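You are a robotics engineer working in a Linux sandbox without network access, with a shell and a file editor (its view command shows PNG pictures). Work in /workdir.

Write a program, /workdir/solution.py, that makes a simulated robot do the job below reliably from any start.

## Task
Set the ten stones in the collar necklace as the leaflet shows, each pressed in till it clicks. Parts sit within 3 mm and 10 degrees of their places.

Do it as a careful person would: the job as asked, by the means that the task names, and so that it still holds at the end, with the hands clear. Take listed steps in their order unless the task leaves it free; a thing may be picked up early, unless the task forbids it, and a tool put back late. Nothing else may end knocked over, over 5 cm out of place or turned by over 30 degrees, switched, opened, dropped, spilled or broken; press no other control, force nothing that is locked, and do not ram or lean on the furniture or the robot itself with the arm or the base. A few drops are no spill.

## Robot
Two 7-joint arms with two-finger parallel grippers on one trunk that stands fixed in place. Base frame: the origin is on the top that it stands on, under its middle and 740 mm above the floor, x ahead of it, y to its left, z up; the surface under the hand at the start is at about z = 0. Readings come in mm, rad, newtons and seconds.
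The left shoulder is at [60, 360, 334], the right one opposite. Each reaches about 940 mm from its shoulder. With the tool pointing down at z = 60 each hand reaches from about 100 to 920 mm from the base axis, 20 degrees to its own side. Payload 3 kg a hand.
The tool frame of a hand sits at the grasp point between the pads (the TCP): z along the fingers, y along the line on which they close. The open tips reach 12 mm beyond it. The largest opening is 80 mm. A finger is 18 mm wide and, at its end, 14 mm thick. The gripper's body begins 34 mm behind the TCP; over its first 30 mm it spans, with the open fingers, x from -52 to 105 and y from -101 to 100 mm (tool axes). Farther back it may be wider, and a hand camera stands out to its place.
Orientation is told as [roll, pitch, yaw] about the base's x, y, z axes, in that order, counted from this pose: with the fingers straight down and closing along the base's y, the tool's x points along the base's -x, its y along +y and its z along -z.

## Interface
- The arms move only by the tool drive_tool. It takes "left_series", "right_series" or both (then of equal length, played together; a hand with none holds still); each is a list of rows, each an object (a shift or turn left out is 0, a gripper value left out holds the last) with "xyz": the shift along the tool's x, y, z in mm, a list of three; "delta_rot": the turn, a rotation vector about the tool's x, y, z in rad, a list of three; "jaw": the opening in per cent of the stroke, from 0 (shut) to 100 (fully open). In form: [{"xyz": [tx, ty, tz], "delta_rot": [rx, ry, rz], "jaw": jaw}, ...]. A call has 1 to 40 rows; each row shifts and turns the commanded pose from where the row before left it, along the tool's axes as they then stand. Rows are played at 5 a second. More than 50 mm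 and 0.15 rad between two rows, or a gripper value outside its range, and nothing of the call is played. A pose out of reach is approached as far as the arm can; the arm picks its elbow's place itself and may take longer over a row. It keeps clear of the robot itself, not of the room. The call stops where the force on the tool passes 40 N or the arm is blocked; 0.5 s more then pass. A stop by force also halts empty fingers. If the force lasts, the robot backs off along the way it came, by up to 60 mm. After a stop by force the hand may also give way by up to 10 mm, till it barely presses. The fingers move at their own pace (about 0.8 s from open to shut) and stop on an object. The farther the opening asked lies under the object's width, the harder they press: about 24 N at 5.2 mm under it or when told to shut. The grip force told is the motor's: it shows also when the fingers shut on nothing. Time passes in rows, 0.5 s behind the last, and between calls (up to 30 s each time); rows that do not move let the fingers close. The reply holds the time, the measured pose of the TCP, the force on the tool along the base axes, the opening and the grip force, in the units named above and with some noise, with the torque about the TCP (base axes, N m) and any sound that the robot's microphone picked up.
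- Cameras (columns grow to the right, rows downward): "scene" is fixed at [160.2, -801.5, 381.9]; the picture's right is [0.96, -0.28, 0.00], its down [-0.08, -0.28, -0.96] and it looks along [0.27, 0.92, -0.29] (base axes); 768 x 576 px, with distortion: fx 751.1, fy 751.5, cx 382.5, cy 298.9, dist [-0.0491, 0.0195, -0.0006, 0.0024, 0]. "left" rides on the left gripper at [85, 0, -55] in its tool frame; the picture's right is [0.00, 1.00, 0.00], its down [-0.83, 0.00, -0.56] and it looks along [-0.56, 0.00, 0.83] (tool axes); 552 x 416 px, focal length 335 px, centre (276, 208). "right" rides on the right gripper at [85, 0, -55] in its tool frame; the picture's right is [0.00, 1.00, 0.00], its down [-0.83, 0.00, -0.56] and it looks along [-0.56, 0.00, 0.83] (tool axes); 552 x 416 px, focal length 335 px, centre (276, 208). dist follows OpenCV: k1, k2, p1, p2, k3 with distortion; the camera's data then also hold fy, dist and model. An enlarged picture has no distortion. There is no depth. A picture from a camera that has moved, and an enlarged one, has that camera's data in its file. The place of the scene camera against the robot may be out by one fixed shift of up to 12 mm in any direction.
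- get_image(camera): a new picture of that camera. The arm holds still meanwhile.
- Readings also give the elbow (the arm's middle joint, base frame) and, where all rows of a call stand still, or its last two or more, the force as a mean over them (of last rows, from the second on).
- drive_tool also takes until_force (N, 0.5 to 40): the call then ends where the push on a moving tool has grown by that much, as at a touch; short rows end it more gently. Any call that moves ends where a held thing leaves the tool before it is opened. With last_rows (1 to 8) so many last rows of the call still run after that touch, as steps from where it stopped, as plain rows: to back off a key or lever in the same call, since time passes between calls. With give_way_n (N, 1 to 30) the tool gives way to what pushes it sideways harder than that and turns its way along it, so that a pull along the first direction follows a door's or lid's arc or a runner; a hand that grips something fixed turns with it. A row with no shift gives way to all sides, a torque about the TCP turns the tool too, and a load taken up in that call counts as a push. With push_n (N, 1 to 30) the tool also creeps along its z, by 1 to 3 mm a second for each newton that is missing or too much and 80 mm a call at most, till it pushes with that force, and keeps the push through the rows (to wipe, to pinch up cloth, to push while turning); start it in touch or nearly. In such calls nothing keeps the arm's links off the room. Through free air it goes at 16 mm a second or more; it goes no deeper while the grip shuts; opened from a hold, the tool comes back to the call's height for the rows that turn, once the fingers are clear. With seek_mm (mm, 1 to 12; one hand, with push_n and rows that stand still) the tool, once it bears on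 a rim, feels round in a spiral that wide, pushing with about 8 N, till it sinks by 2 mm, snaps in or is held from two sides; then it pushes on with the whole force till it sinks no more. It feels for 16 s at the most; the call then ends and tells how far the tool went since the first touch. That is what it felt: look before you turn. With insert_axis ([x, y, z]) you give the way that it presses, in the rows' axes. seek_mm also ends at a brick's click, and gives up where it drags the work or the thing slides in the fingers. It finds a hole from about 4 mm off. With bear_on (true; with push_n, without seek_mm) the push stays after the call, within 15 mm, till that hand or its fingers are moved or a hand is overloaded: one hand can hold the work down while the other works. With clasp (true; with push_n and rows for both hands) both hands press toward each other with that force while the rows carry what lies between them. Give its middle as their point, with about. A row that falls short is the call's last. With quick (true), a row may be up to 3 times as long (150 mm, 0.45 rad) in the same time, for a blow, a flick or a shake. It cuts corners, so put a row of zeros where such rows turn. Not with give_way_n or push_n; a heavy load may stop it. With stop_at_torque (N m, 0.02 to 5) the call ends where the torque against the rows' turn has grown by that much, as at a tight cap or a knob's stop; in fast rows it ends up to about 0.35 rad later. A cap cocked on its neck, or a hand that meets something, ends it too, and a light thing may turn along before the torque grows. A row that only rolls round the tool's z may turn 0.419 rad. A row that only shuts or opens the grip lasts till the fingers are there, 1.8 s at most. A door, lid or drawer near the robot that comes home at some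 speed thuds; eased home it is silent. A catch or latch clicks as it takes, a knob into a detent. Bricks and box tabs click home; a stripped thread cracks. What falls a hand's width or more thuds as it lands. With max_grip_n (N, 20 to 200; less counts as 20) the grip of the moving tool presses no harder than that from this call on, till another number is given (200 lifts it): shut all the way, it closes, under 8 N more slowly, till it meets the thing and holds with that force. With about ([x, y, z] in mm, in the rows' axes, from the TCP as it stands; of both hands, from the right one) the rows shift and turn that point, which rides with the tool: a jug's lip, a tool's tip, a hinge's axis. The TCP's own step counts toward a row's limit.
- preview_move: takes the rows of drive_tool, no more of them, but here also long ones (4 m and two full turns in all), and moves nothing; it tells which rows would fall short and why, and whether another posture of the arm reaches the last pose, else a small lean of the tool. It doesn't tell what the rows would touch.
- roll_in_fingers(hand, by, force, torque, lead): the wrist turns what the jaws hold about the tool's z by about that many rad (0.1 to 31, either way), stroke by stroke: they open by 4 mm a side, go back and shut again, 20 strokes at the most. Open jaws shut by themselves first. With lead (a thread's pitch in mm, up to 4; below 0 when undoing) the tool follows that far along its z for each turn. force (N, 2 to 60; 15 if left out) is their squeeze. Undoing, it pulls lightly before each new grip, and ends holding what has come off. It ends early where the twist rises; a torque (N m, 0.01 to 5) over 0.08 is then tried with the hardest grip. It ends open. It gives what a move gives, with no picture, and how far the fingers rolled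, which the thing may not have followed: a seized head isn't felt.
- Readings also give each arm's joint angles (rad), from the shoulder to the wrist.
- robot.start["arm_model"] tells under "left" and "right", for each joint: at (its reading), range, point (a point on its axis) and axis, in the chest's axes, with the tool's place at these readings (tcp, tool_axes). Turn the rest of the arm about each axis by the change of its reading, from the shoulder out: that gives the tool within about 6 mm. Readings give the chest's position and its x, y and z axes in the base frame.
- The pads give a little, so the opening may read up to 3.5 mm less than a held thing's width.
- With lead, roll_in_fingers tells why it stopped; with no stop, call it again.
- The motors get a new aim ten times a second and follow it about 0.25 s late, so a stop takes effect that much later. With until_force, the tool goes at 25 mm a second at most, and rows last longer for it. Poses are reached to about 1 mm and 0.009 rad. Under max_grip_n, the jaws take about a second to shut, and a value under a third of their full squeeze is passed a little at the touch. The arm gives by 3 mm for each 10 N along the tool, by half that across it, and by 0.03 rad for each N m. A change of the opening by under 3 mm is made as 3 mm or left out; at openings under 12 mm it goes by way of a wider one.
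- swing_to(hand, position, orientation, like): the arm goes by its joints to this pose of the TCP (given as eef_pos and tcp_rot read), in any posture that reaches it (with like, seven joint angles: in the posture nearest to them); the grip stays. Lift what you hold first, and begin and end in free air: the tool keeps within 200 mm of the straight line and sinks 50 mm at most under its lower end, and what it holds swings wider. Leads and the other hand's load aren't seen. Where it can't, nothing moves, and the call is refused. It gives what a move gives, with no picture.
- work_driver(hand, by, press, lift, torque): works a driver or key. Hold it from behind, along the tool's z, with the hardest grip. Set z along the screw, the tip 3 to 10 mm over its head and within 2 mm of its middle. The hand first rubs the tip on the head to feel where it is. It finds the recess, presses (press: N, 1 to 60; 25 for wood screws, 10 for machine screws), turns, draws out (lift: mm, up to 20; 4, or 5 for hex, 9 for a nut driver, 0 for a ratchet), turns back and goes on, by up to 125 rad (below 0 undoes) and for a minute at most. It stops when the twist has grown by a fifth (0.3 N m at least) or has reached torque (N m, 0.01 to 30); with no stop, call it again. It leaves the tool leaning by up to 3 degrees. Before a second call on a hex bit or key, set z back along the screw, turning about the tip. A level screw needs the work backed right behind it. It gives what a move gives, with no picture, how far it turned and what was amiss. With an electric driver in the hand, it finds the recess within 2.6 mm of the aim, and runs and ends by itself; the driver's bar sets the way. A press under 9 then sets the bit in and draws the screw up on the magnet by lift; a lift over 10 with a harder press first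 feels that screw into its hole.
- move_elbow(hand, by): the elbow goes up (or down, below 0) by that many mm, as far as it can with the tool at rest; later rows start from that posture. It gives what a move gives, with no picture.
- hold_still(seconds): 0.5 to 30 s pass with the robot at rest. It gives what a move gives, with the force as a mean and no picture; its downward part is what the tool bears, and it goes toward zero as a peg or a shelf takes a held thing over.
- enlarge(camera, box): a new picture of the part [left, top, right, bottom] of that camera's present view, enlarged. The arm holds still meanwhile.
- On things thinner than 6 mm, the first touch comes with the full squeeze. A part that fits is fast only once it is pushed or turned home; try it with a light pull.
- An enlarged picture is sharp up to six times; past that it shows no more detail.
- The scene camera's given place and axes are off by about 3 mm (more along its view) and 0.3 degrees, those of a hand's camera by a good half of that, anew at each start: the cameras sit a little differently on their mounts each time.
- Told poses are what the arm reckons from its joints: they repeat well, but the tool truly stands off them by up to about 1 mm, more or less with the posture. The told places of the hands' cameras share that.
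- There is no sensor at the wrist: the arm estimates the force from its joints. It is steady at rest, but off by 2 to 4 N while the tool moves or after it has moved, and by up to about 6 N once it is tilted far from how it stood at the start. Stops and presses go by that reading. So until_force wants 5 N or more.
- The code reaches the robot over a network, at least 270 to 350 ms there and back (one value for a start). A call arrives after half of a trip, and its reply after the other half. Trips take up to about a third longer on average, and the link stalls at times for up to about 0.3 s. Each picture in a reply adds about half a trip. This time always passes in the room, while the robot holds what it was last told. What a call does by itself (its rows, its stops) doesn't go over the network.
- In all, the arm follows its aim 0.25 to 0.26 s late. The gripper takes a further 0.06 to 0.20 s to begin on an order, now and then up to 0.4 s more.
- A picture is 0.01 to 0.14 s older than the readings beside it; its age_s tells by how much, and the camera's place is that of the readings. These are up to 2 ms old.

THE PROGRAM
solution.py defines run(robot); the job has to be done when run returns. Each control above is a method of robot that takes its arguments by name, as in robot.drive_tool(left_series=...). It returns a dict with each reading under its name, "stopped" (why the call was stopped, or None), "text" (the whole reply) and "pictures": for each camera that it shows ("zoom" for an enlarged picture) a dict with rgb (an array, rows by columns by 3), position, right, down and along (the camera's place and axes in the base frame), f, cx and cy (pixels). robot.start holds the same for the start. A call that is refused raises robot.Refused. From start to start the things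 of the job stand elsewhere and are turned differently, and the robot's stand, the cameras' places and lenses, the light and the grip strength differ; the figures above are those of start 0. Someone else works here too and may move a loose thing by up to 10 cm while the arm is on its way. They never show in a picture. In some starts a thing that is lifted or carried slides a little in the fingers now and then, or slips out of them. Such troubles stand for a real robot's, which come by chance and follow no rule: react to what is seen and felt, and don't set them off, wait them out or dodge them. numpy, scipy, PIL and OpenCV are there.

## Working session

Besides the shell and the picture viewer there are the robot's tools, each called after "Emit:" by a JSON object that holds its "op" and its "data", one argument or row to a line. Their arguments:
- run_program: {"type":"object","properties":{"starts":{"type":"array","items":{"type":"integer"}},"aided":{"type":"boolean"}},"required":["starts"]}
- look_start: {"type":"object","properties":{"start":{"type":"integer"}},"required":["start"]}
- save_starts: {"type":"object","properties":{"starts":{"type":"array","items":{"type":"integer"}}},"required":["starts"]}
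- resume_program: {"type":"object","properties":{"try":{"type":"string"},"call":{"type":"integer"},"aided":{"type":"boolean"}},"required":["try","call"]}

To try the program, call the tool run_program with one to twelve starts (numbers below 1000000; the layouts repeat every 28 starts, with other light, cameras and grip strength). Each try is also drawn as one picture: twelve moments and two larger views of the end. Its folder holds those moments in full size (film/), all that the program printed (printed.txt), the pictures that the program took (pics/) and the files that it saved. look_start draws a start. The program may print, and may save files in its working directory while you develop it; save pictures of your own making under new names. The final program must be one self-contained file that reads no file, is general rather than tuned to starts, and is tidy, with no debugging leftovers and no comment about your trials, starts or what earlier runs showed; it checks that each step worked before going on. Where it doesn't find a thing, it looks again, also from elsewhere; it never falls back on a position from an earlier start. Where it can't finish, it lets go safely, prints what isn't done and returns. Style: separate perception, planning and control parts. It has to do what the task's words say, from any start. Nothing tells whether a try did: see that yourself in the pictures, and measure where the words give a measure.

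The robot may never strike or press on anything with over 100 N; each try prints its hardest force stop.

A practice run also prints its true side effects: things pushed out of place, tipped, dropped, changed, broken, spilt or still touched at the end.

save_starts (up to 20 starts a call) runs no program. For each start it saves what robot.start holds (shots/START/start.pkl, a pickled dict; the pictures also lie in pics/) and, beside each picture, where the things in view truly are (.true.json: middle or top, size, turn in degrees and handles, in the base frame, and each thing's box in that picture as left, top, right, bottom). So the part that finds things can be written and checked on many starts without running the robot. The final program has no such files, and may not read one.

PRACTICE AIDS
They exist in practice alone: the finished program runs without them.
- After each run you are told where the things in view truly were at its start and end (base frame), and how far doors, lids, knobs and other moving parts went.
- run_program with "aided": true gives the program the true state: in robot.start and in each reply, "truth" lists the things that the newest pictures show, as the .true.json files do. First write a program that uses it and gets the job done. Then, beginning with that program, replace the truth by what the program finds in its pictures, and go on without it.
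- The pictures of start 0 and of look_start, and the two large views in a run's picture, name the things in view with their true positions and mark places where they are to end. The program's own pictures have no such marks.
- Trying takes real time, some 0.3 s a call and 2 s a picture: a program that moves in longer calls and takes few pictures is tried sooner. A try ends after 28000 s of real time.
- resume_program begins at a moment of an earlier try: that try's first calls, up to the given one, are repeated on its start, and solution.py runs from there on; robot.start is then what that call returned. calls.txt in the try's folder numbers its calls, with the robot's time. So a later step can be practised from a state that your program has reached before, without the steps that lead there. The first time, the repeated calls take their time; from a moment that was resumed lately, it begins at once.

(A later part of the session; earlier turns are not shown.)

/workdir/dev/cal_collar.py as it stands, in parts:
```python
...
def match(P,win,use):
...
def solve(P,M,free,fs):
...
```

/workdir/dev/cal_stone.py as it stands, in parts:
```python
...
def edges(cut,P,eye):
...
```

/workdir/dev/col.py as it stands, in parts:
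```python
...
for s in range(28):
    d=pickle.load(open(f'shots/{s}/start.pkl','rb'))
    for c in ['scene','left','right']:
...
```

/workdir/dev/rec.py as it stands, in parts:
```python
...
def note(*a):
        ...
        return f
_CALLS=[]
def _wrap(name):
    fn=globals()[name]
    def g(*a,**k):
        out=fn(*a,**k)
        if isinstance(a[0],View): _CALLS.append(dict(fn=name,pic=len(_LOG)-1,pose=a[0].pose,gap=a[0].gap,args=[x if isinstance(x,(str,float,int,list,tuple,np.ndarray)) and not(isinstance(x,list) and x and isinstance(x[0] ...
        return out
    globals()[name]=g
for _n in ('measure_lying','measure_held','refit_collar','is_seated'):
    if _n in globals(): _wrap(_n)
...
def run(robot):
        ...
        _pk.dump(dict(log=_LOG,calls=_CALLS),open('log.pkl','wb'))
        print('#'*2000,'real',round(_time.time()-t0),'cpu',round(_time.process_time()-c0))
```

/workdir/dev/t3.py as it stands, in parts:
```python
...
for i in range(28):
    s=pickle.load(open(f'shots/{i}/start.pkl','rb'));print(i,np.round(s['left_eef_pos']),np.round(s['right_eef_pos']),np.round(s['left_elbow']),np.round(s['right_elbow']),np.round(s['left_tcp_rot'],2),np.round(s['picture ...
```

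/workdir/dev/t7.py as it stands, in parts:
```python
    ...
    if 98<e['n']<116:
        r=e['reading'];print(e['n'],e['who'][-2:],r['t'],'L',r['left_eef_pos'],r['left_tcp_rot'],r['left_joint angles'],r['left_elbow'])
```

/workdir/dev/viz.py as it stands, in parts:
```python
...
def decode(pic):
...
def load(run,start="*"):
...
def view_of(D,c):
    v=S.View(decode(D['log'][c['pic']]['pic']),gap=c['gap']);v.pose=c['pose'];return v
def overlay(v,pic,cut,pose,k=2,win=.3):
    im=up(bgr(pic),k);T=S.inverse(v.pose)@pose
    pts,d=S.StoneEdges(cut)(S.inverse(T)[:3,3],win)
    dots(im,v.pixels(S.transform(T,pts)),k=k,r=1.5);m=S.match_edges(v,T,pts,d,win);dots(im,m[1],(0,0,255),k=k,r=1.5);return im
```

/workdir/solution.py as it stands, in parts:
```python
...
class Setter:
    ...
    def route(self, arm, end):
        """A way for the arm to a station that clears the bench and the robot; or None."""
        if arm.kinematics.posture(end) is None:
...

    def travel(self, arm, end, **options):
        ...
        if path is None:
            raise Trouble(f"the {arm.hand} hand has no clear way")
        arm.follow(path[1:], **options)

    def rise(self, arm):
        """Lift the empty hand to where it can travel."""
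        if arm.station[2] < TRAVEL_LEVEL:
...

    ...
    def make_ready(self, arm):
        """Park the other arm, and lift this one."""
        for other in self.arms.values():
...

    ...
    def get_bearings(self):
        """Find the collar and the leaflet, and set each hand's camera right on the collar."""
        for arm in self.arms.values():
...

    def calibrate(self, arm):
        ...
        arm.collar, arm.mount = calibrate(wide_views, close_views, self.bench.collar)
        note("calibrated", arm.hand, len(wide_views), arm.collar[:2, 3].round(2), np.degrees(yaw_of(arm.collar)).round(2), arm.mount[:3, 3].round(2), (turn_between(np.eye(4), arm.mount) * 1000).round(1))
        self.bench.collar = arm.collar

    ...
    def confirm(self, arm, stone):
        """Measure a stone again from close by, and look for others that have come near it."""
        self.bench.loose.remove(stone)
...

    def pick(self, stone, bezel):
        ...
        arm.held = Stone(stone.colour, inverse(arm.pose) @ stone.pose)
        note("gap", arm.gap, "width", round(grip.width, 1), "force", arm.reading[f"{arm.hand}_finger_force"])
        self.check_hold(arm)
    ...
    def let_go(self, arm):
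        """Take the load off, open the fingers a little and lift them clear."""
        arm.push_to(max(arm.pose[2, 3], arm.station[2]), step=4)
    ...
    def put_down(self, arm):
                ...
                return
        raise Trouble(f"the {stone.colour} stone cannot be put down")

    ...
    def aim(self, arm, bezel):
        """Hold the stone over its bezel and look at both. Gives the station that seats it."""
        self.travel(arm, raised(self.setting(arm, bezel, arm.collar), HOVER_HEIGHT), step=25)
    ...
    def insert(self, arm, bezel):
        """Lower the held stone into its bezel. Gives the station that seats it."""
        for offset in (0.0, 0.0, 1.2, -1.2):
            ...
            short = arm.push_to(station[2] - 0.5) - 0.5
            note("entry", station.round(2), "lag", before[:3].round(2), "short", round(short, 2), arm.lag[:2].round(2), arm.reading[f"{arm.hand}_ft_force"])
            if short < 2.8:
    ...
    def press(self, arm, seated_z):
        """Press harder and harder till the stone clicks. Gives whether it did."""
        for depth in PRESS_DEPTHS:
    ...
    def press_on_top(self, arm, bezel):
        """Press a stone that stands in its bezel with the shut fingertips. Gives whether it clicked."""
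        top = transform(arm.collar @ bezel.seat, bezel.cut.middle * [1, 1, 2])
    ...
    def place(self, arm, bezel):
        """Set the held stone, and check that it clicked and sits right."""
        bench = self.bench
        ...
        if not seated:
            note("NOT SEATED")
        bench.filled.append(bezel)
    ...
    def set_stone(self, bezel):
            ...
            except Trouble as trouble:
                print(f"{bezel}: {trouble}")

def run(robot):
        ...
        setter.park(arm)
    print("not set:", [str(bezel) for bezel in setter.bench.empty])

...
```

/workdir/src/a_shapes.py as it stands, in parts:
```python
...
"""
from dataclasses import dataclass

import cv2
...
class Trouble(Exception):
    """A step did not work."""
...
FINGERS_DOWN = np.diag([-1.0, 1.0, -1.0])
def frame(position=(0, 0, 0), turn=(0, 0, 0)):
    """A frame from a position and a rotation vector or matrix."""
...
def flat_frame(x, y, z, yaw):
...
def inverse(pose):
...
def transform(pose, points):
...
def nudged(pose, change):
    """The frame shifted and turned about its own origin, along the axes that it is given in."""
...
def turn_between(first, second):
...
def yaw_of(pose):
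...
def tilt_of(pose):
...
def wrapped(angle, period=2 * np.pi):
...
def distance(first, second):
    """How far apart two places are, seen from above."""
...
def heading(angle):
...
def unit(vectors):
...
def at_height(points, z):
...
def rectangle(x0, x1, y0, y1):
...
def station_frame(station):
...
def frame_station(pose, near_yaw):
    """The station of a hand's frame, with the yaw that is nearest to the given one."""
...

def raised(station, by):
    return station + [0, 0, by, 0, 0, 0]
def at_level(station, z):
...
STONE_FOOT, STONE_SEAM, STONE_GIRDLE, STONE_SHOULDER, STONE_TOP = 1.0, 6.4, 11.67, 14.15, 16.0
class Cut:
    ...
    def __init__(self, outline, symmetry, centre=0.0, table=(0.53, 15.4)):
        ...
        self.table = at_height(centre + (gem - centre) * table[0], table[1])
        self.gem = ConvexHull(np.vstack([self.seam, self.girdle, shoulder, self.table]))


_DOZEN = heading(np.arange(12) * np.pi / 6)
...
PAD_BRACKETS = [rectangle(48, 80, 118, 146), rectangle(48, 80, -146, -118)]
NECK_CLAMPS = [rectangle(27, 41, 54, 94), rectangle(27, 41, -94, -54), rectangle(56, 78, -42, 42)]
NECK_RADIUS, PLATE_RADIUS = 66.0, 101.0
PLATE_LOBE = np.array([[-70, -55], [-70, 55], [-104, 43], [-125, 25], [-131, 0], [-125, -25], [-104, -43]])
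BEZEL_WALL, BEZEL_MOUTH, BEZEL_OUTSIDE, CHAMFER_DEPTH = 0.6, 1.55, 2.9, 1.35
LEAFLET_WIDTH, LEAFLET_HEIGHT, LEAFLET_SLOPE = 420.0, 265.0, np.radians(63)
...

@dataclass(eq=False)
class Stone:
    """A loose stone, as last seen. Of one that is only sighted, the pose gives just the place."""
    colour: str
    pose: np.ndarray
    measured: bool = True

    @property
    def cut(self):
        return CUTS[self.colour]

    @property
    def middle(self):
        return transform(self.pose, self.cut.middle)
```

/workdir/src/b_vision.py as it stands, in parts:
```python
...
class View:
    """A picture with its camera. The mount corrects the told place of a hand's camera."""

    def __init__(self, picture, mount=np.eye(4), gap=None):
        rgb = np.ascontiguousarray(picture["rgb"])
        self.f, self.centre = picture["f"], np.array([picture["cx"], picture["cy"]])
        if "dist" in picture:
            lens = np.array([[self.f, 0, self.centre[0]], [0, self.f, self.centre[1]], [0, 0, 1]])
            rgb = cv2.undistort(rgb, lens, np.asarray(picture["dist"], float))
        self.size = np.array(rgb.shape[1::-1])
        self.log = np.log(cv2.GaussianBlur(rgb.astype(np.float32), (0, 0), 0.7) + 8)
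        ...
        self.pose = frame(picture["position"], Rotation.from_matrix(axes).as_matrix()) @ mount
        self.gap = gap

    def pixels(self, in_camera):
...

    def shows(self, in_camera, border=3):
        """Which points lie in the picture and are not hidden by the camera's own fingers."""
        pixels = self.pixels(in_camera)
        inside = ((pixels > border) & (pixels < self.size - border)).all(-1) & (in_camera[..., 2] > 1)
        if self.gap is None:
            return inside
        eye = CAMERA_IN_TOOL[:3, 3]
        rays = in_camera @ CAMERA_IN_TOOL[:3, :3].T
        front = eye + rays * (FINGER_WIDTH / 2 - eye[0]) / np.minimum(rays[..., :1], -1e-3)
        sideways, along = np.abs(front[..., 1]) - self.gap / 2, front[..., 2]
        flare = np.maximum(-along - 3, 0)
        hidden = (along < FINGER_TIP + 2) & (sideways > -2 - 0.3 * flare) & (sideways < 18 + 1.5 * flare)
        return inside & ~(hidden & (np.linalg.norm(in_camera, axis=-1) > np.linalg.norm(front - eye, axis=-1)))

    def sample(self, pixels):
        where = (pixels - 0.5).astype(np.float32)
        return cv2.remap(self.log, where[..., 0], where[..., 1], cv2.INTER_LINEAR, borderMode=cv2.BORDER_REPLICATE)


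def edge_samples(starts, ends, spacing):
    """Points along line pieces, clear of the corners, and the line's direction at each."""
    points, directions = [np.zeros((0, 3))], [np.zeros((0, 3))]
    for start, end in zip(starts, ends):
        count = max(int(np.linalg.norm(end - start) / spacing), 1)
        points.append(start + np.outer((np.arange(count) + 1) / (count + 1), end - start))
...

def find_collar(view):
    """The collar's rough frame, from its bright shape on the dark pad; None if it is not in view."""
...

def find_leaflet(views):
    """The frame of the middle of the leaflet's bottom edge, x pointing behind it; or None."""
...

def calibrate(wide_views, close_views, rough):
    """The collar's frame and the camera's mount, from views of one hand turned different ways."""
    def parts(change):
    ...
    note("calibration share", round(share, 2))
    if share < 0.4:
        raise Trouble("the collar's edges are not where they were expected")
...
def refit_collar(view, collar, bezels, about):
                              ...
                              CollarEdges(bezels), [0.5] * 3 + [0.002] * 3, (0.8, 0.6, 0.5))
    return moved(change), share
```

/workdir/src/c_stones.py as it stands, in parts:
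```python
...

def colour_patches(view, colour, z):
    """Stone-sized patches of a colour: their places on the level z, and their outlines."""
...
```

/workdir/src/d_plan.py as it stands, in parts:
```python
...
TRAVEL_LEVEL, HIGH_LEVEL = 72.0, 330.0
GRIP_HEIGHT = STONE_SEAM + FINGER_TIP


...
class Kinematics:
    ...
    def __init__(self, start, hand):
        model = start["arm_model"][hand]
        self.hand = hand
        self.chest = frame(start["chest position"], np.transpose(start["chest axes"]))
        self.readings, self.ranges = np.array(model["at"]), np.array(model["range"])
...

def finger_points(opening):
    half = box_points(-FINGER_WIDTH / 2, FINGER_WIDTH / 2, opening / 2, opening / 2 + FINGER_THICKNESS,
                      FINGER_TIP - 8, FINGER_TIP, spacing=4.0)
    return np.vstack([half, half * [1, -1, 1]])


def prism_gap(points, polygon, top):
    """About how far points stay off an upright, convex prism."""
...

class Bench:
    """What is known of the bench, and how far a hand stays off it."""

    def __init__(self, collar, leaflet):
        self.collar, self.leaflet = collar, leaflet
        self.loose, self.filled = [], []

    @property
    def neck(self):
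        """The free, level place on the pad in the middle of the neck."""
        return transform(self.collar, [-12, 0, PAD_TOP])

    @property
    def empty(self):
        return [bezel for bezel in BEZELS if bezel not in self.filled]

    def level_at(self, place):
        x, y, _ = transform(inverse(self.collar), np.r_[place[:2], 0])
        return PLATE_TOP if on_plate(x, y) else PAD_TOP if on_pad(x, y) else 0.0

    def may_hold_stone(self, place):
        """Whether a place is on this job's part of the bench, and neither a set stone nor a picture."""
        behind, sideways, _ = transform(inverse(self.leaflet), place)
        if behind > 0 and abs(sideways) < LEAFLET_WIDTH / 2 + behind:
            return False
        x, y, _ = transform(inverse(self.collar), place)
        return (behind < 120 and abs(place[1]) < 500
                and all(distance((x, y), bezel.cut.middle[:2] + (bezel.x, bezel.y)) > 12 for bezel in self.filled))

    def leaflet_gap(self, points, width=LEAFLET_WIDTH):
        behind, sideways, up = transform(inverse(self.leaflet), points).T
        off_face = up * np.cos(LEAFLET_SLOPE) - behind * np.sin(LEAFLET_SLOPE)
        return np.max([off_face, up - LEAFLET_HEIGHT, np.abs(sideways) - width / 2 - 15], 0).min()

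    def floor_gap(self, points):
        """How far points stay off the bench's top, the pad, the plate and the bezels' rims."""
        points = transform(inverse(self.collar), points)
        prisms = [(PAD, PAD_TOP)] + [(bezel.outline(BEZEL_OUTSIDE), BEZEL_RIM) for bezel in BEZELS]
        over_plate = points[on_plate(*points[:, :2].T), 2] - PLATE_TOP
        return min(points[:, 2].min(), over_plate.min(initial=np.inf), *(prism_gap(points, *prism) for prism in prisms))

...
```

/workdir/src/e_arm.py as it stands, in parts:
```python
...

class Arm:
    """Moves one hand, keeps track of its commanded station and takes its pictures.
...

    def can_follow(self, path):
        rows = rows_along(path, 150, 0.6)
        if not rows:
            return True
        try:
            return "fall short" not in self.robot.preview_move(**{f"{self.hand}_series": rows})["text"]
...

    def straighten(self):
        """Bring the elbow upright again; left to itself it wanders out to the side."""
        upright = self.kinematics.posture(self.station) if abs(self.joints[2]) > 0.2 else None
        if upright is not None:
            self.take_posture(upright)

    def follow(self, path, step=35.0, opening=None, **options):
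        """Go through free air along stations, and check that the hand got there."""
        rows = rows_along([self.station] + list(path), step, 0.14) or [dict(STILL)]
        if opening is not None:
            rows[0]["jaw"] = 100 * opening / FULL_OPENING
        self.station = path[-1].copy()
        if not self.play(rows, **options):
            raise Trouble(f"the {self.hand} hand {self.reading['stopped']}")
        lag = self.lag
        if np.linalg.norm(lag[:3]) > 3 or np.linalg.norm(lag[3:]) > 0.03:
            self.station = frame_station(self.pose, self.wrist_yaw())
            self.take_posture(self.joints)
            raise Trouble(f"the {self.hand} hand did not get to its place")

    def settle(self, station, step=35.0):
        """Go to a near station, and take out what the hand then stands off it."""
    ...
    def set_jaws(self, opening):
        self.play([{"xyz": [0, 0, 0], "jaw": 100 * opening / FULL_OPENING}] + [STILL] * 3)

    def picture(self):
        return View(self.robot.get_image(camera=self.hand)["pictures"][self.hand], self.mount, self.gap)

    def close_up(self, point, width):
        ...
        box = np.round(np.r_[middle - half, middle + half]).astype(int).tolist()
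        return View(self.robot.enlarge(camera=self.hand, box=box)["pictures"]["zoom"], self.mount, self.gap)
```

```bash
cd /workdir && cp -r src dev/src_v1 && python3 - <<'E'
import pickle,numpy as np
P=[];
for s in range(28):
    d=pickle.load(open(f'shots/{s}/start.pkl','rb'))
    P.append(np.r_[d['chest position'],d['arm_model']['left']['point'][0],d['arm_model']['right']['point'][0],d['left_eef_pos'],d['right_eef_pos']])
P=np.array(P);print(P.min(0));print(P.max(0))
import re
def sub(path,old,new,n=1):
    t=open(path).read();assert t.count(old)>=1,(path,old);open(path,'w').write(t.replace(old,new) if n==0 else t.replace(old,new,n))
a='src/a_shapes.py'
sub(a,'''        self.gem = ConvexHull(np.vstack([self.seam, self.girdle, shoulder, self.table]))
''','''        self.gem = ConvexHull(np.vstack([self.seam, self.girdle, shoulder, self.table]))
        self.body = ConvexHull(np.vstack([self.foot, self.girdle, shoulder, self.table]))
''')
sub(a,'''PLATE_LOBE = np.array([[-70, -55], [-70, 55], [-104, 43], [-125, 25], [-131, 0], [-125, -25], [-104, -43]])
''','')
sub(a,'''NECK_CLAMPS = [rectangle(27, 41, 54, 94), rectangle(27, 41, -94, -54), rectangle(56, 78, -42, 42)]
''','''CLAMPS = [rectangle(27, 41, 54, 94), rectangle(27, 41, -94, -54)]
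BAND_ENDS = rectangle(56, 78, -42, 42)
''')
sub(a,'''def raised(station, by):''','''def pitched(position, yaw, pitch):
    """The station of a hand that leans about its closing line; above 0 its camera's side goes up."""
    return np.r_[position, pitch * heading(yaw + np.pi / 2), yaw]


def raised(station, by):''')
t=open(a).read();t=t[:t.index('@dataclass(eq=False)')]+'''@dataclass(eq=False)
class Stone:
    """A loose stone, as last seen. One that stands is upright on the bench or the bare pad."""
    colour: str
    pose: np.ndarray
    stands: bool = True

    @property
    def cut(self):
        return CUTS[self.colour]

    @property
    def middle(self):
        return transform(self.pose, self.cut.middle)

    @property
    def corners(self):
        return transform(self.pose, np.vstack([at_height(self.cut.outline, 0), self.cut.gem.points]))

    @property
    def bearing(self):
        """The way that it leans, seen from above; its yaw if it hardly does."""
        x, y, z = self.pose[:3, 2]
        return yaw_of(self.pose) if abs(z) > 0.97 else np.arctan2(y, x)

'''
open(a,'w').write(t)

b='src/b_vision.py'
sub(b,'''    """A picture with its camera. The mount corrects the told place of a hand's camera."""

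    def __init__(self, picture, mount=np.eye(4), gap=None):
        rgb = np.ascontiguousarray(picture["rgb"])
        self.f, self.centre = picture["f"], np.array([picture["cx"], picture["cy"]])
        if "dist" in picture:
            lens = np.array([[self.f, 0, self.centre[0]], [0, self.f, self.centre[1]], [0, 0, 1]])
            rgb = cv2.undistort(rgb, lens, np.asarray(picture["dist"], float))
''','''    """A picture of a hand's camera. The mount corrects the camera's told place; the gap between the
    fingers and the collar's frame tell what they and the pad hide."""

    def __init__(self, picture, mount, gap, collar):
        rgb = np.ascontiguousarray(picture["rgb"])
        self.f, self.centre = picture["f"], np.array([picture["cx"], picture["cy"]])
''')
sub(b,'''        self.gap = gap
''','''        self.gap, self.collar = gap, collar
''')
t=open(b).read();i=t.index('    def shows(');j=t.index('    def sample(')
t=t[:i]+'''    def shows(self, in_camera, border=3):
        """Which points lie in the picture and are not hidden."""
        pixels = self.pixels(in_camera)
        inside = ((pixels > border) & (pixels < self.size - border)).all(-1) & (in_camera[..., 2] > 1)
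        return inside & ~self.behind_fingers(in_camera) & ~self.behind_pad(in_camera)

    def behind_fingers(self, in_camera):
        eye = CAMERA_IN_TOOL[:3, 3]
        rays = in_camera @ CAMERA_IN_TOOL[:3, :3].T
        part = (FINGER_WIDTH / 2 - eye[0]) / np.minimum(rays[..., 0], -1e-3)
        front = eye + rays * part[..., None]
        sideways, along = np.abs(front[..., 1]) - self.gap / 2, front[..., 2]
        flare = np.maximum(-along - 3, 0)
        return (part < 1) & (along < FINGER_TIP + 2) & (sideways > -2 - 0.3 * flare) & (sideways < 18 + 1.5 * flare)

    def behind_pad(self, in_camera):
        if self.collar is None:
            return np.zeros(in_camera.shape[:-1], bool)
        to_collar = inverse(self.collar) @ self.pose
        eye, rays = to_collar[:3, 3], in_camera @ to_collar[:3, :3].T
        crossing = eye + rays * (PAD_TOP - eye[2]) / np.minimum(rays[..., 2:], -1e-3)
        return (eye[2] + rays[..., 2] < PAD_TOP - 2) & on_pad(crossing[..., 0], crossing[..., 1], margin=1.5)

'''+t[j:]
t=t.replace('if share < 0.4:','if share < 0.55:')
open(b,'w').write(t)

c='src/c_stones.py'
t=open(c).read();i=t.index('def colour_patches(')
t=t[:i]+'''def colour_patches(view, colour, z, strict=False):
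    """Stone-sized patches of a colour: their places on the level z, and their outlines.

    Gold in the shade passes for yellow, unless the search is strict.
    """
    mask = colour_mask(view, colour)
    patches = []
    for contour in cv2.findContours(mask, cv2.RETR_EXTERNAL, cv2.CHAIN_APPROX_NONE)[0]:
        hull = cv2.convexHull(contour)
        pixel, radius = cv2.minEnclosingCircle(hull)
        place = view.on_level(np.add(pixel, 0.5), z)
        scale = view.scale_at(place)
        if not (4 < (radius + 0.5) / scale < 21 and cv2.contourArea(hull) / scale ** 2 > 35):
            continue
        red, green, blue = view.log[cv2.drawContours(np.zeros_like(mask), [hull], 0, 1, -1) > 0].T
        if colour in ("red", "pink") and (np.percentile(red - green, 75) > 1.0) != (colour == "red"):
            continue
        if colour == "yellow" and strict and np.percentile(blue - green, 10) > -1.65:
            continue
        patches.append((place, hull[:, 0] + 0.5))
    return patches


def nearest_patch(view, colour, place, within, strict=False):
    patches = [patch for patch in colour_patches(view, colour, place[2], strict) if distance(patch[0], place) < within]
    return min(patches, key=lambda patch: distance(patch[0], place), default=None)


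def sightings(view, colour, level_at):
    """The places where a view shows something like a stone of that colour, on the pad or beside it."""
    places = []
    for on_pad_level, _ in colour_patches(view, colour, PAD_TOP + STONE_GIRDLE, strict=True):
        pixel = view.project(on_pad_level)
        places.append(view.on_level(pixel, level_at(on_pad_level) + STONE_GIRDLE))
    return places


class Outline:
    """A coloured patch in a view, kept as how far it reaches in each direction."""

    def __init__(self, view, corners):
        self.view = view
        self.reaches = (corners @ SUPPORT_DIRECTIONS.T).max(0) + 0.5
        self.centre = 2 * (self.reaches[:, None] * SUPPORT_DIRECTIONS).mean(0)

    def misses(self, cut, pose):
        """By how many mm a gem would reach beyond the patch, in each direction where that would show."""
        view, gem = self.view, cut.gem
        to_camera = inverse(view.pose) @ pose
        lit = gem.equations @ np.r_[inverse(to_camera)[:3, 3], 1]
        lit[gem.equations[:, 2] < -0.99] = -np.inf
        corners = transform(to_camera, gem.points[np.unique(gem.simplices[lit >= min(lit.max(), 0)])])
        reaches = view.pixels(corners) @ SUPPORT_DIRECTIONS.T
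        misses = (reaches.max(0) - self.reaches) / view.scale_at(pose[:3, 3])
        return np.where(view.shows(corners)[reaches.argmax(0)], misses, np.minimum(misses, 0))


def fit_outlines(outlines, cut, guess, spread):
    """Fit the coloured part of a stone to outlines. Gives its frame and the mean miss in mm."""
    spread = np.asarray(spread, float)

    def misses(change):
        pose = nudged(guess, change * spread)
        return np.concatenate([outline.misses(cut, pose) for outline in outlines])

    def residuals(change):
        miss = misses(change) / 0.3
        return np.r_[miss / (1 + miss ** 2) ** 0.25, change]

    change = least_squares(residuals, np.zeros(6), method="lm", max_nfev=150).x
    return nudged(guess, change * spread), np.abs(misses(change)).mean()


def spun(pose, cut):
    """A stone's frame turned about its own axis to some yaws that look different."""
    count = max(8 // cut.symmetry, 2)
    return [pose @ frame(cut.middle, (0, 0, yaw)) @ frame(-cut.middle)
            for yaw in np.arange(count) * 2 * np.pi / cut.symmetry / count]


class StoneEdges:
    """The edges of a stone above some height that show from an eye: its outline and its rings."""

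    def __init__(self, cut, above):
        self.cut, self.above = cut, above

    def __call__(self, eye, window):
        cut, body = self.cut, self.cut.body
        facing = body.equations @ np.r_[eye, 1] > 0
        faces, corners = np.nonzero(facing[:, None] & ~facing[body.neighbors])
        pieces = [body.points[np.array([body.simplices[faces, (corners + k) % 3] for k in (1, 2)])]]
        sides, to_eye = unit(np.roll(cut.outline, -1, 0) - cut.outline), unit(eye[:2] - cut.outline)
        front = to_eye[:, 0] * sides[:, 1] - to_eye[:, 1] * sides[:, 0] > 0.3
        for ring in [cut.seam, cut.girdle] + [cut.foot] * int(eye[2] < 0):
            pieces.append(np.stack([ring, np.roll(ring, -1, 0)])[:, front])
        if window < 0.5 and eye[2] > STONE_TOP:
            pieces.append(np.stack([cut.table, np.roll(cut.table, -1, 0)]))
        points, directions = edge_samples(*np.concatenate(pieces, 1), 0.8)
        return points[points[:, 2] > self.above], directions[points[:, 2] > self.above]


def fit_stone_edges(views, cut, pose, spread, above=0.0, windows=(1.2, 0.8, 0.5, 0.3, 0.25)):
    """Refine a stone's frame on its edges. Gives the frame and the share of edges that were found."""
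    change, share = fit_edges(views, lambda change, view: inverse(view.pose) @ nudged(pose, change),
                              StoneEdges(cut, above), spread, windows)
    return nudged(pose, change), share


def measure_standing(view, colour, place, level):
    """The stone of that colour that stands upright near a place on the given level; or None."""
    cut = CUTS[colour]
    patch = nearest_patch(view, colour, np.r_[place[:2], level + STONE_GIRDLE], 22)
    if patch is None:
        return None
    outlines, upright = [Outline(view, patch[1])], frame(np.r_[patch[0][:2] - cut.middle[:2], level])
    rough, miss = min((fit_outlines(outlines, cut, guess, [10, 10, 0.3, 0.005, 0.005, 2])
                       for guess in spun(upright, cut)), key=lambda fit: fit[1])
    pose, share = fit_stone_edges([view], cut, rough, [1.5, 1.5, 0.1, 0.005, 0.005, 0.15])
    note("standing", colour, pose[:3, 3].round(1), np.degrees(yaw_of(pose)).round(1), round(miss, 2), round(share, 2))
    if share > 0.55 and miss < 1.2 or share > 0.3 and miss < 0.25:
        return Stone(colour, flat_frame(*pose[:2, 3], level, yaw_of(pose)))
    return None


def meeting_point(outlines, near):
    """The point that the middles of patches in several views show, drawn a little toward a guess."""
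    normal, target = 0.01 * np.eye(3), 0.01 * near
    for outline in outlines:
        eye = outline.view.pose[:3, 3]
        ray = unit(outline.view.on_level(outline.centre, 0) - eye)
        across = np.eye(3) - np.outer(ray, ray)
        normal, target = normal + across, target + across @ eye
    return np.linalg.solve(normal, target)


def measure_fallen(views, colour, place):
    """The frame of a stone that lies in any way near a place, from several close views; or None."""
    cut = CUTS[colour]
    patches = [(view, nearest_patch(view, colour, place, 20)) for view in views]
    outlines = [Outline(view, patch[1]) for view, patch in patches if patch is not None]
    if not outlines:
        return None
    centre, gem_middle = meeting_point(outlines, place), np.r_[cut.middle[:2], 10.0]
    guesses = []
    for tilt, count in [(0, 1), (0.5, 6), (1.0, 10), (np.pi / 2, 16), (2.3, 6), (np.pi, 1)]:
        for axis in heading(np.arange(count) * 2 * np.pi / count):
            guesses += spun(frame(centre, np.r_[tilt * axis, 0]) @ frame(-gem_middle), cut)

    def shape_miss(pose):
        misses = np.array([outline.misses(cut, pose) for outline in outlines])
        shifts = misses @ SUPPORT_DIRECTIONS * 2 / len(SUPPORT_DIRECTIONS)
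        return np.abs(misses - shifts @ SUPPORT_DIRECTIONS.T).mean()

    fits = []
    for guess in sorted(guesses, key=shape_miss)[:16]:
        rough, _ = fit_outlines(outlines, cut, guess, [3, 3, 3, 0.15, 0.15, 0.15])
        fits.append(fit_stone_edges(views, cut, rough, [2, 2, 2, 0.2, 0.2, 0.2], windows=(2, 1.4, 1, 0.7, 0.5, 0.4)))
    pose, share = max(fits, key=lambda fit: fit[1])
    note("fallen", colour, len(outlines), transform(pose, cut.middle).round(1), "tilt", np.degrees(tilt_of(pose)).round(), np.round([fit[1] for fit in fits], 2))
    return pose if share > 0.45 else None


def still_lies(view, stone):
    """A fallen stone's frame, refined, if a close view shows it where it was; or None."""
    pose, share = fit_stone_edges([view], stone.cut, stone.pose, [1.5, 1.5, 0.2, 0.03, 0.03, 0.05])
    note("still lies", (pose - stone.pose)[:3, 3].round(1), round(share, 2))
    return pose if share > 0.3 else None


def measure_held(view, colour, expected, resting):
    """The frame of the stone between the fingers; or None if it does not show clearly.

    One picture tells little of the distance, so the expected height counts for more as long as the
    stone rests on the bench or has not moved in the picture.
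    """
    cut, spread = CUTS[colour], [1.5, 1.5, 1.5, 0.05, 0.05, 0.15]
    middle = transform(expected, cut.middle)
    pose, share = fit_stone_edges([view], cut, expected, spread)
    if share < 0.75:
        patch = nearest_patch(view, colour, middle, 20)
        guesses = [expected @ frame(step) for step in 2.5 * np.vstack([np.eye(3), -np.eye(3)])]
        if patch is not None:
            guesses += [fit_outlines([Outline(view, patch[1])], cut, guess, [3, 3, 1.5, 0.15, 0.15, 0.3])[0]
                        for guess in spun(expected, cut)]
        pose, share = max([(pose, share)] + [fit_stone_edges([view], cut, guess, spread) for guess in guesses],
                          key=lambda fit: fit[1])
    shift, ray = transform(pose, cut.middle) - middle, unit(middle - view.pose[:3, 3])
    note("held", colour, shift.round(2), "across", np.linalg.norm(np.cross(shift, ray)).round(2), np.degrees(turn_between(expected, pose)).round(1), round(share, 2))
    if resting or np.linalg.norm(np.cross(shift, ray)) < 0.7:
        pose = frame(-0.65 * shift[2] * ray / min(ray[2], -0.3)) @ pose
    return pose if share > 0.5 else None


def is_seated(view, bezel, collar):
    """Whether a close view shows the right stone sitting level in a bezel."""
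    seat = collar @ bezel.seat
    pose, share = fit_stone_edges([view], bezel.cut, seat, [0.7, 0.7, 0.7, 0.03, 0.03, 0.1], above=STONE_SEAM - 0.1)
    pixels = view.project(transform(seat, np.vstack([bezel.cut.girdle, bezel.cut.table])))
    gem = cv2.fillConvexPoly(np.zeros(view.size[::-1], np.uint8), cv2.convexHull(pixels.astype(np.int32)), 1)
    coloured = colour_mask(view, bezel.colour)[gem > 0].sum() / max(gem.sum(), 1)
    note("seated", bezel, (pose - seat)[:3, 3].round(2), np.degrees(turn_between(seat, pose)).round(1), round(share, 2), round(coloured, 2))
    return (coloured > 0.4 and share > 0.5 and np.linalg.norm((pose - seat)[:3, 3]) < 2.5
            and np.linalg.norm(turn_between(seat, pose)[:2]) < 0.1)

'''
open(c,'w').write(t)
E
```

```text
[-2.000e-01 -3.000e-01  3.338e+02  6.000e+01  3.600e+02  0.000e+00
  6.000e+01 -3.600e+02  0.000e+00  4.344e+02  7.840e+01  2.533e+02
  4.385e+02 -4.437e+02  2.464e+02]
[ 1.000e-01  2.000e-01  3.341e+02  6.000e+01  3.600e+02  0.000e+00
  6.000e+01 -3.600e+02  0.000e+00  6.787e+02  3.377e+02  3.544e+02
  6.829e+02 -1.348e+02  3.550e+02]
```

```bash
cd /workdir && python3 - <<'E'
def sub(path,old,new):
    t=open(path).read();assert t.count(old)==1,(path,old,t.count(old));open(path,'w').write(t.replace(old,new))
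d='src/d_plan.py'
sub(d,'''GRIP_HEIGHT = STONE_SEAM + FINGER_TIP
''','')
sub(d,'''

def finger_points(opening):
    half = box_points(-FINGER_WIDTH / 2, FINGER_WIDTH / 2, opening / 2, opening / 2 + FINGER_THICKNESS,
                      FINGER_TIP - 8, FINGER_TIP, spacing=4.0)
    return np.vstack([half, half * [1, -1, 1]])
''','''# The robot keeps these balls on a hand (x, y, z, radius) off its column and its arms' feet (x, y, radius).
HAND_BALLS = np.array([[0, 0, -50, 52], [0, 0, -200, 52], [80, 0, -55, 29]]
                      + [[0, y, -50, 32] for y in (-72, -40, 40, 72)])
POSTS = np.array([[0, 0, 32], [*SHOULDERS["left"], 102], [*SHOULDERS["right"], 102]])


@lru_cache(maxsize=200)
def finger_points(opening, closing_to):
    """Points all over the room that the fingertips take as they close."""
    half = box_points(-FINGER_WIDTH / 2, FINGER_WIDTH / 2, closing_to / 2, opening / 2 + FINGER_THICKNESS,
                      FINGER_TIP - 8, FINGER_TIP, spacing=4.0)
    return np.vstack([half, half * [1, -1, 1]])


def robot_gap(station):
    """How far a hand stays off the robot's own column and feet."""
    balls = transform(station_frame(station), HAND_BALLS[:, :3])
    return (np.linalg.norm(balls[:, None, :2] - POSTS[:, :2], axis=-1) - HAND_BALLS[:, 3:] - POSTS[:, 2]).min()
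''')
t=open(d).read()
i=t.index('class Bench:')
t=t[:i]+'''class Bench:
    """What is known of the bench, and how far a hand stays off it."""

    def __init__(self, collar, leaflet):
        self.collar, self.leaflet = collar, leaflet
        self.loose, self.filled = [], []

    @property
    def spots(self):
        """Level places on the pad inside the neck, its middle first."""
        return transform(self.collar, at_height([[-12, 0], [22, 0], [-12, 32], [-12, -32], [-42, 0]], PAD_TOP))

    @property
    def empty(self):
        return [bezel for bezel in BEZELS if bezel not in self.filled]

    def stones(self, colour):
        return [stone for stone in self.loose if stone.colour == colour]

    def lacks(self, colour):
        """Whether more stones of a colour are needed than have been found."""
        return sum(bezel.colour == colour for bezel in self.empty) > len(self.stones(colour))

    def record(self, stone):
        """Note a stone, in place of what was thought to lie there."""
        self.loose = [other for other in self.loose if distance(other.middle, stone.middle) > 14] + [stone]

    def level_at(self, place):
        x, y, _ = transform(inverse(self.collar), np.r_[place[:2], 0])
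        return PLATE_TOP if on_plate(x, y) else PAD_TOP if on_pad(x, y) else 0.0

    def is_news(self, colour, place):
        """Whether a sighting is on this job's part of the bench, and not a known stone or a picture."""
        behind, sideways, _ = transform(inverse(self.leaflet), place)
        if behind > 120 or abs(place[1]) > 500 or (behind > 0 and abs(sideways) < LEAFLET_WIDTH / 2 + behind):
            return False
        known = self.loose + [Stone(bezel.colour, self.collar @ bezel.seat) for bezel in self.filled]
        return all(distance(place, stone.middle) > (15 if stone.colour == colour else 10) for stone in known)

    def leaflet_gap(self, points, width=LEAFLET_WIDTH):
        behind, sideways, up = transform(inverse(self.leaflet), points).T
        off_face = up * np.cos(LEAFLET_SLOPE) - behind * np.sin(LEAFLET_SLOPE)
        return np.max([off_face, up - LEAFLET_HEIGHT, np.abs(sideways) - width / 2 - 15], 0).min()

    def floor_gap(self, points):
        """How far points stay off the bench's top, the pad, the plate and the bezels' rims."""
        points = transform(inverse(self.collar), points)
        gaps = [points[:, 2].min(), prism_gap(points, PAD, PAD_TOP)]
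        if gaps[1] < 25:
            gaps += [prism_gap(points, bezel.outline(BEZEL_OUTSIDE), BEZEL_RIM) for bezel in BEZELS]
            gaps.append((points[on_plate(*points[:, :2].T), 2] - PLATE_TOP).min(initial=np.inf))
        return min(gaps)

    def fixture_gap(self, points):
        """How far points stay off the pad's sides, its brackets and clamps, and the stones that are set."""
        points = transform(inverse(self.collar), points)
        prisms = [(PAD, PAD_TOP - 8), (BAND_ENDS, 30.0)] + [(bracket, 9.0) for bracket in PAD_BRACKETS]
        prisms += [(clamp, 36.0) for clamp in CLAMPS]
        prisms += [(bezel.outline(0), BEZEL_FLOOR + STONE_TOP) for bezel in self.filled]
        return min(prism_gap(points, *prism) for prism in prisms)

    def stone_gap(self, points, but=None):
        gaps = [np.inf]
        for stone in self.loose:
            if stone is not but and np.linalg.norm(points - stone.middle, axis=1).min() < 40:
                corners = stone.corners
                gaps.append(prism_gap(points, corners[ConvexHull(corners[:, :2]).vertices, :2], corners[:, 2].max()))
        return min(gaps)

    def body_gap(self, station):
        """How far the hand, but for its fingertips, stays off everything."""
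        pose = station_frame(station)
        body = transform(pose, HAND_BODY)
        low = body[body[:, 2] < 60]
        gaps = [robot_gap(station), self.leaflet_gap(body), self.leaflet_gap(transform(pose, FINGER_SPAN))]
        if len(low) and min(gaps) > 0:
            gaps += [self.fixture_gap(low), self.floor_gap(low), self.stone_gap(low)]
        return min(gaps)

    def back_row_gap(self, station):
        """How far the hand stays in front of the row that the leaflet and the stock stand in."""
        return self.leaflet_gap(transform(station_frame(station), HAND_BODY), width=np.inf)

    def finger_gap(self, station, opening, closing_to, but=None):
        """How far the fingertips stay off the things beside them; below 0 if they would touch down."""
        points = transform(station_frame(station), finger_points(opening, closing_to))
        if self.floor_gap(points) < 0.4:
            return -1.0
        return min(self.fixture_gap(points), self.stone_gap(points, but), self.leaflet_gap(points))

    def is_clear(self, path):
        """Whether the hand's body stays off everything along a list of stations."""
        least = min(self.body_gap(path[0]) - 0.5, 2)
        return all(self.body_gap(station) > least for start, end in zip(path, path[1:])
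                   for station in steps_between(start, end, 25, 0.15))


def routes(start, end, hub):
    """Ways from one station to another: up, across and down; straight, or turning over the hub."""
    for least in (TRAVEL_LEVEL, 170.0):
        leave, arrive = at_level(start, max(start[2], least)), at_level(end, max(end[2], least))
        yield [start, leave, arrive, end]
        yield [start, leave, np.r_[hub[:2], leave[2:]], np.r_[hub[:2], arrive[2:]], arrive, end]


def viewing_station(target, yaw, reach):
    """The station with the fingers down at which the camera looks at a target from so far."""
    pose = station_frame([0, 0, 0, 0, 0, yaw])
    return np.r_[target - transform(pose @ CAMERA_IN_TOOL, [0, 0, reach]), 0, 0, yaw]


def awkwardness(hand, station):
    """A cost for a hand that is wound up, far over on the other side, or close to its own shoulder."""
    return (0.4 * abs(wrist_angle(hand, station) + 0.2) + max(-SIDES[hand] * station[1], 0) / 120
            + max(320 - distance(station, SHOULDERS[hand]), 0) / 25)


# ======================================================================================
# Planning: grips, settings and releases
# ======================================================================================

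WALL_MIDDLE, GRIP_HEIGHT = 7.0, 18.8
GRIP_TURNS = np.radians(np.arange(0, 360, 7.5))
# How far a hand can pitch, either way, with its fingertips on a level top.
PITCH_RANGES = [(-0.45, 0.78), (-0.36, 0.65), (-0.2, 0.4), (0.0, 0.0)]


@dataclass(frozen=True)
class Style:
    """A way to take a stone: the hand's pitch, and where the stone's middle is along the tool's x and y.

    A high grip leaves the foot free for setting; a low one only fetches the stone to the neck.
    """
    pitch: float = 0.0
    along: float = 0.0
    side: float = 0.0
    high: bool = False


SETTING_STYLE = Style(high=True)
FETCHING_STYLES = [Style(pitch, along, side) for pitch in (0.0, -0.18, -0.35, -0.42, 0.25, 0.5, 0.75)
                   for along in (0, -4, 4) for side in (0, -13, 13, -24, 24)]


@dataclass
class Grip:
    """A hand's way to take one stone, with its yaw counted from the stone's bearing."""
    hand: str
    turn: float
    style: Style
    station: np.ndarray
    opening: float
    width: float
    cost: float


def contacts(stone, turn):
    """For a hand with that yaw from the stone's bearing: the point between the fingers' contacts, the
    stone's width there and how far the contacts are from facing each other. None if they miss its walls."""
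    closing = np.r_[heading(stone.bearing + turn + np.pi / 2), 0] @ stone.pose[:3, :3]
    if abs(closing[2]) > 0.27:
        return None
    sideways = unit(closing[:2])
    lengthways = np.array([sideways[1], -sideways[0]])
    along, across = stone.cut.outline @ lengthways, stone.cut.outline @ sideways
    first, second = along[across > across.max() - 0.3], along[across < across.min() + 0.3]
    skew = max(first.min() - second.max(), second.min() - first.max(), 0) + 20 * abs(closing[2])
    middle = (lengthways * (first.mean() + second.mean()) + sideways * (across.max() + across.min())) / 2
    return transform(stone.pose, np.r_[middle, WALL_MIDDLE]), np.ptp(across), skew


def lean_along(axis, yaw):
    """The pitch of a hand with that yaw whose fingers lie along an axis."""
    return np.arctan2(axis[:2] @ heading(yaw), axis[2])


def best_pitch(lean, pitch_range):
    """The pitch that brings a stone with that lean in the fingers most upright, and the tilt that is left."""
    return min(((pitch, abs(wrapped(lean + pitch))) for pitch in (np.clip(-lean, *pitch_range), *pitch_range)),
               key=lambda option: option[1])


def style_cost(style, lean):
    """A cost for taking a stone that leans so, along the hand, in that style."""
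    _, tilt_left = best_pitch(wrapped(lean - style.pitch), PITCH_RANGES[0])
    return 8 * tilt_left + 4 * abs(style.pitch - 0.3 * np.sin(lean)) + 0.2 * abs(style.along) + 0.12 * abs(style.side)


def make_grip(bench, stone, hand, turn, style):
    """That grip on a stone, or None if there is no room for it."""
    touch = contacts(stone, turn)
    if touch is None:
        return None
    centre, width, skew = touch
    pose = station_frame(pitched(np.zeros(3), stone.bearing + turn, style.pitch))
    pose[:3, 3] = centre - transform(pose, [style.along, style.side, GRIP_HEIGHT - WALL_MIDDLE if style.high else 6])
    station = wound(hand, pose)
    if station is None or robot_gap(station) < 3:
        return None
    span, closing_to = round(width + 2 * abs(style.side)), 0 if style.side else round(width)
    if not style.high:
        tips = transform(pose, finger_points(span + 6, closing_to))
        lift = next((lift for lift in np.arange(0, 5.5, 0.5) if bench.floor_gap(tips + [0, 0, lift]) >= 2), None)
        if lift is None:
            return None
        station = raised(station, lift)
    extra = next((extra for extra in (14, 10, 6) if span + extra <= FULL_OPENING
                  and bench.finger_gap(station, span + extra, closing_to, stone) > 1 + extra / 5), None)
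    body_room = 0 if extra is None else bench.body_gap(station)
    if body_room < 3:
        return None
    cost = 0.5 * skew + 0.15 * (width - 17) + 0.2 * (14 - extra) + awkwardness(hand, station)
    cost += 0.2 * max(15 - min(body_room, bench.back_row_gap(station)), 0)
    return Grip(hand, turn, style, station, span + extra, width, cost)


def plan_settings(bench, hand, seats, in_tool, width):
    """Stations that bring a held stone into one of its seats, with their costs, best first."""
    options = []
    for seat in seats:
        station = wound(hand, seat @ inverse(in_tool))
        if station is None:
            continue
        room = bench.finger_gap(station, round(width + 5), round(width))
        if room > 0.8 and bench.body_gap(station) > 5:
            options.append((0.5 * abs(station[5] + 0.4 * SIDES[hand]) + 0.4 * max(5 - room, 0), station))
    return sorted(options, key=lambda option: option[0])


def setting_grips(bench, stone, bezel):
    """High grips with which a standing stone can go straight into its bezel, best first."""
    grips, known_settings = [], {}
    for turn, hand in product(GRIP_TURNS, SIDES):
        grip = make_grip(bench, stone, hand, turn, SETTING_STYLE) if contacts(stone, turn)[2] < 5 else None
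        if grip is None:
            continue
        key = hand, round(wrapped(turn + 0.01, 2 * np.pi / stone.cut.symmetry), 3)
        if key not in known_settings:
            in_tool = inverse(station_frame(grip.station)) @ stone.pose
            known_settings[key] = plan_settings(bench, hand, bezel.seats(bench.collar), in_tool, grip.width)
        if known_settings[key]:
            grip.cost += known_settings[key][0][0]
            grips.append(grip)
    return sorted(grips, key=lambda grip: grip.cost)


def fetching_grips(bench, stone):
    """Low grips that bring a stone out of a tight place or a tilt, about the best first."""
    options = []
    for turn in GRIP_TURNS:
        touch, lean = contacts(stone, turn), lean_along(stone.pose[:3, 2], stone.bearing + turn)
        if touch is not None:
            options += [(style_cost(style, lean), 0.4 * touch[2], turn, style) for style in FETCHING_STYLES]
    batch = []
    for cost, _, turn, style in sorted(options, key=lambda option: option[0] + option[1]):
        for grip in filter(None, (make_grip(bench, stone, hand, turn, style) for hand in SIDES)):
            batch.append(replace(grip, cost=grip.cost + cost))
        if len(batch) >= 30:
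            yield from sorted(batch, key=lambda grip: grip.cost)
            batch = []
    yield from sorted(batch, key=lambda grip: grip.cost)


def plan_grips(bench, stone, bezel):
    """Ways to take a stone for a bezel, best first."""
    if stone.stands:
        yield from setting_grips(bench, stone, bezel)
    yield from fetching_grips(bench, stone)


def plan_releases(bench, hand, held, width, near_yaw):
    """Stations that put a held stone down inside the neck, as upright as can be; best first."""
    lean = lean_along(FINGERS_DOWN @ held.pose[:3, 2], 0.0)
    yaws = sorted(np.radians(np.arange(-180, 180, 22.5)), key=lambda yaw: abs(yaw - 0.5 * near_yaw))
    tips = finger_points(round(width + 7), round(width))
    for pitch, spot, yaw in product(dict.fromkeys(best_pitch(lean, limits)[0] for limits in PITCH_RANGES),
                                    bench.spots, yaws):
        pose = station_frame(pitched(np.zeros(3), yaw, pitch))
        lowest = min(transform(pose, held.corners)[:, 2].min(), transform(pose, tips)[:, 2].min() - 1.5)
        pose[:3, 3] = spot - np.r_[transform(pose, held.middle)[:2], lowest]
        station = wound(hand, pose)
        if (station is not None and bench.body_gap(station) > 2.5
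                and bench.finger_gap(station, round(width + 7), 0) > 4):
            yield station
'''
open(d,'w').write(t)
sub('src/a_shapes.py','from dataclasses import dataclass\n','from dataclasses import dataclass, replace\nfrom functools import lru_cache\nfrom itertools import islice, product\n')

e='src/e_arm.py'
sub(e,'''    def can_follow(self, path):
        rows = rows_along(path, 150, 0.6)
        if not rows:
            return True
''','''    @property
    def is_there(self):
        return np.linalg.norm(self.lag[:3]) < 3 and np.linalg.norm(self.lag[3:]) < 0.03

    def can_follow(self, path, opening=None):
        rows = with_opening(rows_along(path, 150, 0.6), opening)
''')
sub(e,'''class Arm:''','''def with_opening(rows, opening):
    """The rows, at least one, with the fingers told to go to that opening if one is given."""
    rows = rows or [STILL]
    return rows if opening is None else [{**rows[0], "jaw": 100 * opening / FULL_OPENING}] + rows[1:]


class Arm:''')
t=open(e).read();i=t.index('    def straighten(');j=t.index('    def settle(')
t=t[:i]+'''    def straighten(self):
        """Bring the elbow upright again, in small swings; left to itself it wanders out to the side."""
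        joints = self.joints
        upright = self.kinematics.posture(self.station) if abs(joints[2]) > 0.2 else None
        if upright is not None:
            for part in np.linspace(0, 1, int(np.abs(upright - joints).max() / 0.3) + 2)[1:]:
                self.take_posture(joints + part * (upright - joints))

    def follow(self, path, step=35.0, opening=None, **options):
        """Go through free air along stations, and check that the hand got there."""
        rows = with_opening(rows_along([self.station] + list(path), step, 0.14), opening)
        self.station = path[-1].copy()
        if not (self.play(rows, **options) and (self.is_there or self.play([STILL] * 5))):
            raise Trouble(f"the {self.hand} hand {self.reading['stopped']}")
        if not self.is_there:
            note("lag", self.lag.round(3))
            self.station = frame_station(self.pose, self.wrist_yaw())
            self.take_posture(self.joints)
            raise Trouble(f"the {self.hand} hand did not get to its place")

'''+t[j:]
t=t.replace('''        self.play([{"xyz": [0, 0, 0], "jaw": 100 * opening / FULL_OPENING}] + [STILL] * 3)

    def picture(self):
        return View(self.robot.get_image(camera=self.hand)["pictures"][self.hand], self.mount, self.gap)
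''','''        self.play(with_opening([STILL] * 4, opening))

    def view(self, picture):
        return View(picture, self.mount, self.gap, self.collar)

    def picture(self):
        return self.view(self.robot.get_image(camera=self.hand)["pictures"][self.hand])
''').replace('''View(self.robot.enlarge(camera=self.hand, box=box)["pictures"]["zoom"], self.mount, self.gap)''','''self.view(self.robot.enlarge(camera=self.hand, box=box)["pictures"]["zoom"])''')
open(e,'w').write(t.rstrip()+'\n')
E
cat > src/f_task.py <<'E'


# ======================================================================================
# Control: both arms at the bench
# ======================================================================================

# Places (x, sideways) and forward leans from which a hand looks over its half of the bench.
LOOKOUTS = [(330, 170, 0.2), (300, 170, 0.75), (440, 330, 0.3), (400, 60, 0.45), (330, 330, 0.7)]
# Points of the collar that a hand looks at to set its camera right, and its yaws there.
CALIBRATION_VIEWS = [(-70, 0, 0.6), (-75, 45, -0.2), (-75, -45, -0.2), (-70, 0, -1.3)]
# The sides from which a hand looks at a place, each with the yaws that will do.
VIEWING_YAWS = [(0, 0.5, -0.5), (1.9, 1.3, 0.8), (-1.9, -1.3, -0.8), (3.1, 2.6, -2.6)]


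def lookout_station(hand, x, sideways, lean):
    return np.array([x, SIDES[hand] * sideways, HIGH_LEVEL, 0, lean, 0], float)


def parking(hand):
    return np.array([500, SIDES[hand] * 360, 420, 0, 0, 0], float)


class Worker:
    """Moves the arms about the bench, one at a time, and finds what is on it."""

    def __init__(self, robot):
        self.arms = {hand: Arm(robot, hand) for hand in SIDES}
        self.bench = None

    def route(self, arm, end, opening=None):
        """A way for the arm to a station that clears the bench and the robot; or None."""
        if arm.kinematics.posture(end) is None:
            return None
        paths = routes(arm.station, end, self.bench.spots[0] - [60, 0, 0])
        return next((path for path in paths if self.bench.is_clear(path) and arm.can_follow(path, opening)), None)

    def travel(self, arm, end, **options):
        path = self.route(arm, end)
        if path is None:
            raise Trouble(f"the {arm.hand} hand has no clear way")
        arm.follow(path[1:], **options)

    def rise(self, arm):
        """Lift the empty hand to where it can travel."""
        if arm.station[2] < TRAVEL_LEVEL:
            arm.follow([at_level(arm.station, TRAVEL_LEVEL)])
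        arm.straighten()

    def park(self, arm):
        if not np.allclose(arm.station, parking(arm.hand)):
            self.rise(arm)
            self.travel(arm, parking(arm.hand))

    def make_ready(self, arm):
        """Park the other arm, and lift this one."""
        for other in self.arms.values():
            if other is not arm:
                self.park(other)
        self.rise(arm)

    def go_if_free(self, arm, station):
        """Bring the empty hand to a station. Gives whether there was a way."""
        if station is None or self.bench.body_gap(station) < 8 or arm.kinematics.posture(station) is None:
            return False
        self.make_ready(arm)
        path = self.route(arm, station)
        if path is not None:
            arm.follow(path[1:], opening=FULL_OPENING)
        return path is not None

    def go_and_view(self, place, reaches, yaws):
        """Bring a hand's camera to look at a place. Gives the arm, or None if none can."""
        arms = sorted(self.arms.values(), key=lambda arm: abs(distance(place, SHOULDERS[arm.hand]) - 450))
        for arm, reach, yaw in product(arms, reaches, yaws):
            if self.go_if_free(arm, wound(arm.hand, station_frame(viewing_station(place, yaw, reach)))):
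                return arm
        return None

    def get_bearings(self):
        """Find the collar and the leaflet, and set each hand's camera right on the collar."""
        for arm in self.arms.values():
            top = at_level(arm.station, max(arm.station[2], HIGH_LEVEL))
            arm.follow([top, parking(arm.hand)], opening=FULL_OPENING)
        views = []
        for lookout in LOOKOUTS:
            for arm in self.arms.values():
                arm.straighten()
                arm.follow([lookout_station(arm.hand, *lookout)])
                views.append(arm.picture())
                arm.follow([parking(arm.hand)])
            collar, leaflet = find_collar(views[-2:]), find_leaflet(views)
            if collar is None or leaflet is None:
                continue
            note("collar", collar[:2, 3], np.degrees(yaw_of(collar)), "leaflet", leaflet[:2, 3], np.degrees(yaw_of(leaflet)))
            self.bench = Bench(collar, leaflet)
            if all(self.calibrate(arm) for arm in self.arms.values()):
                return
            self.leave()
        raise Trouble("the collar or its leaflet is not to be made out")

    def calibrate(self, arm):
        """Find the collar as this hand sees it, and how its camera sits. Gives whether that worked."""
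        arm.collar, arm.mount = None, np.eye(4)
        parts = transform(self.bench.collar, at_height([[-108, 0], [-55, 62], [-55, -62]], PLATE_TOP))
        wide_views, close_views = [], []
        for x, y, yaw in CALIBRATION_VIEWS:
            target = transform(self.bench.collar, [x, y * SIDES[arm.hand], PLATE_TOP])
            if self.go_if_free(arm, viewing_station(target, yaw * SIDES[arm.hand], 190)):
                wide_views.append(arm.picture())
                close_views += [arm.close_up(part, 110) for part in parts]
        fit = fit_collar_and_mount(wide_views, close_views, self.bench.collar) if len(wide_views) > 1 else None
        if fit is not None:
            arm.collar, arm.mount = fit
            self.bench.collar = arm.collar
            note("calibrated", arm.hand, len(wide_views), arm.collar[:2, 3].round(2), np.degrees(yaw_of(arm.collar)).round(2), arm.mount[:3, 3].round(2), (turn_between(np.eye(4), arm.mount) * 1000).round(1))
        return fit is not None

    def look_around(self, arm):
        """Note the standing stones that the hand's camera sees and that are not known yet.

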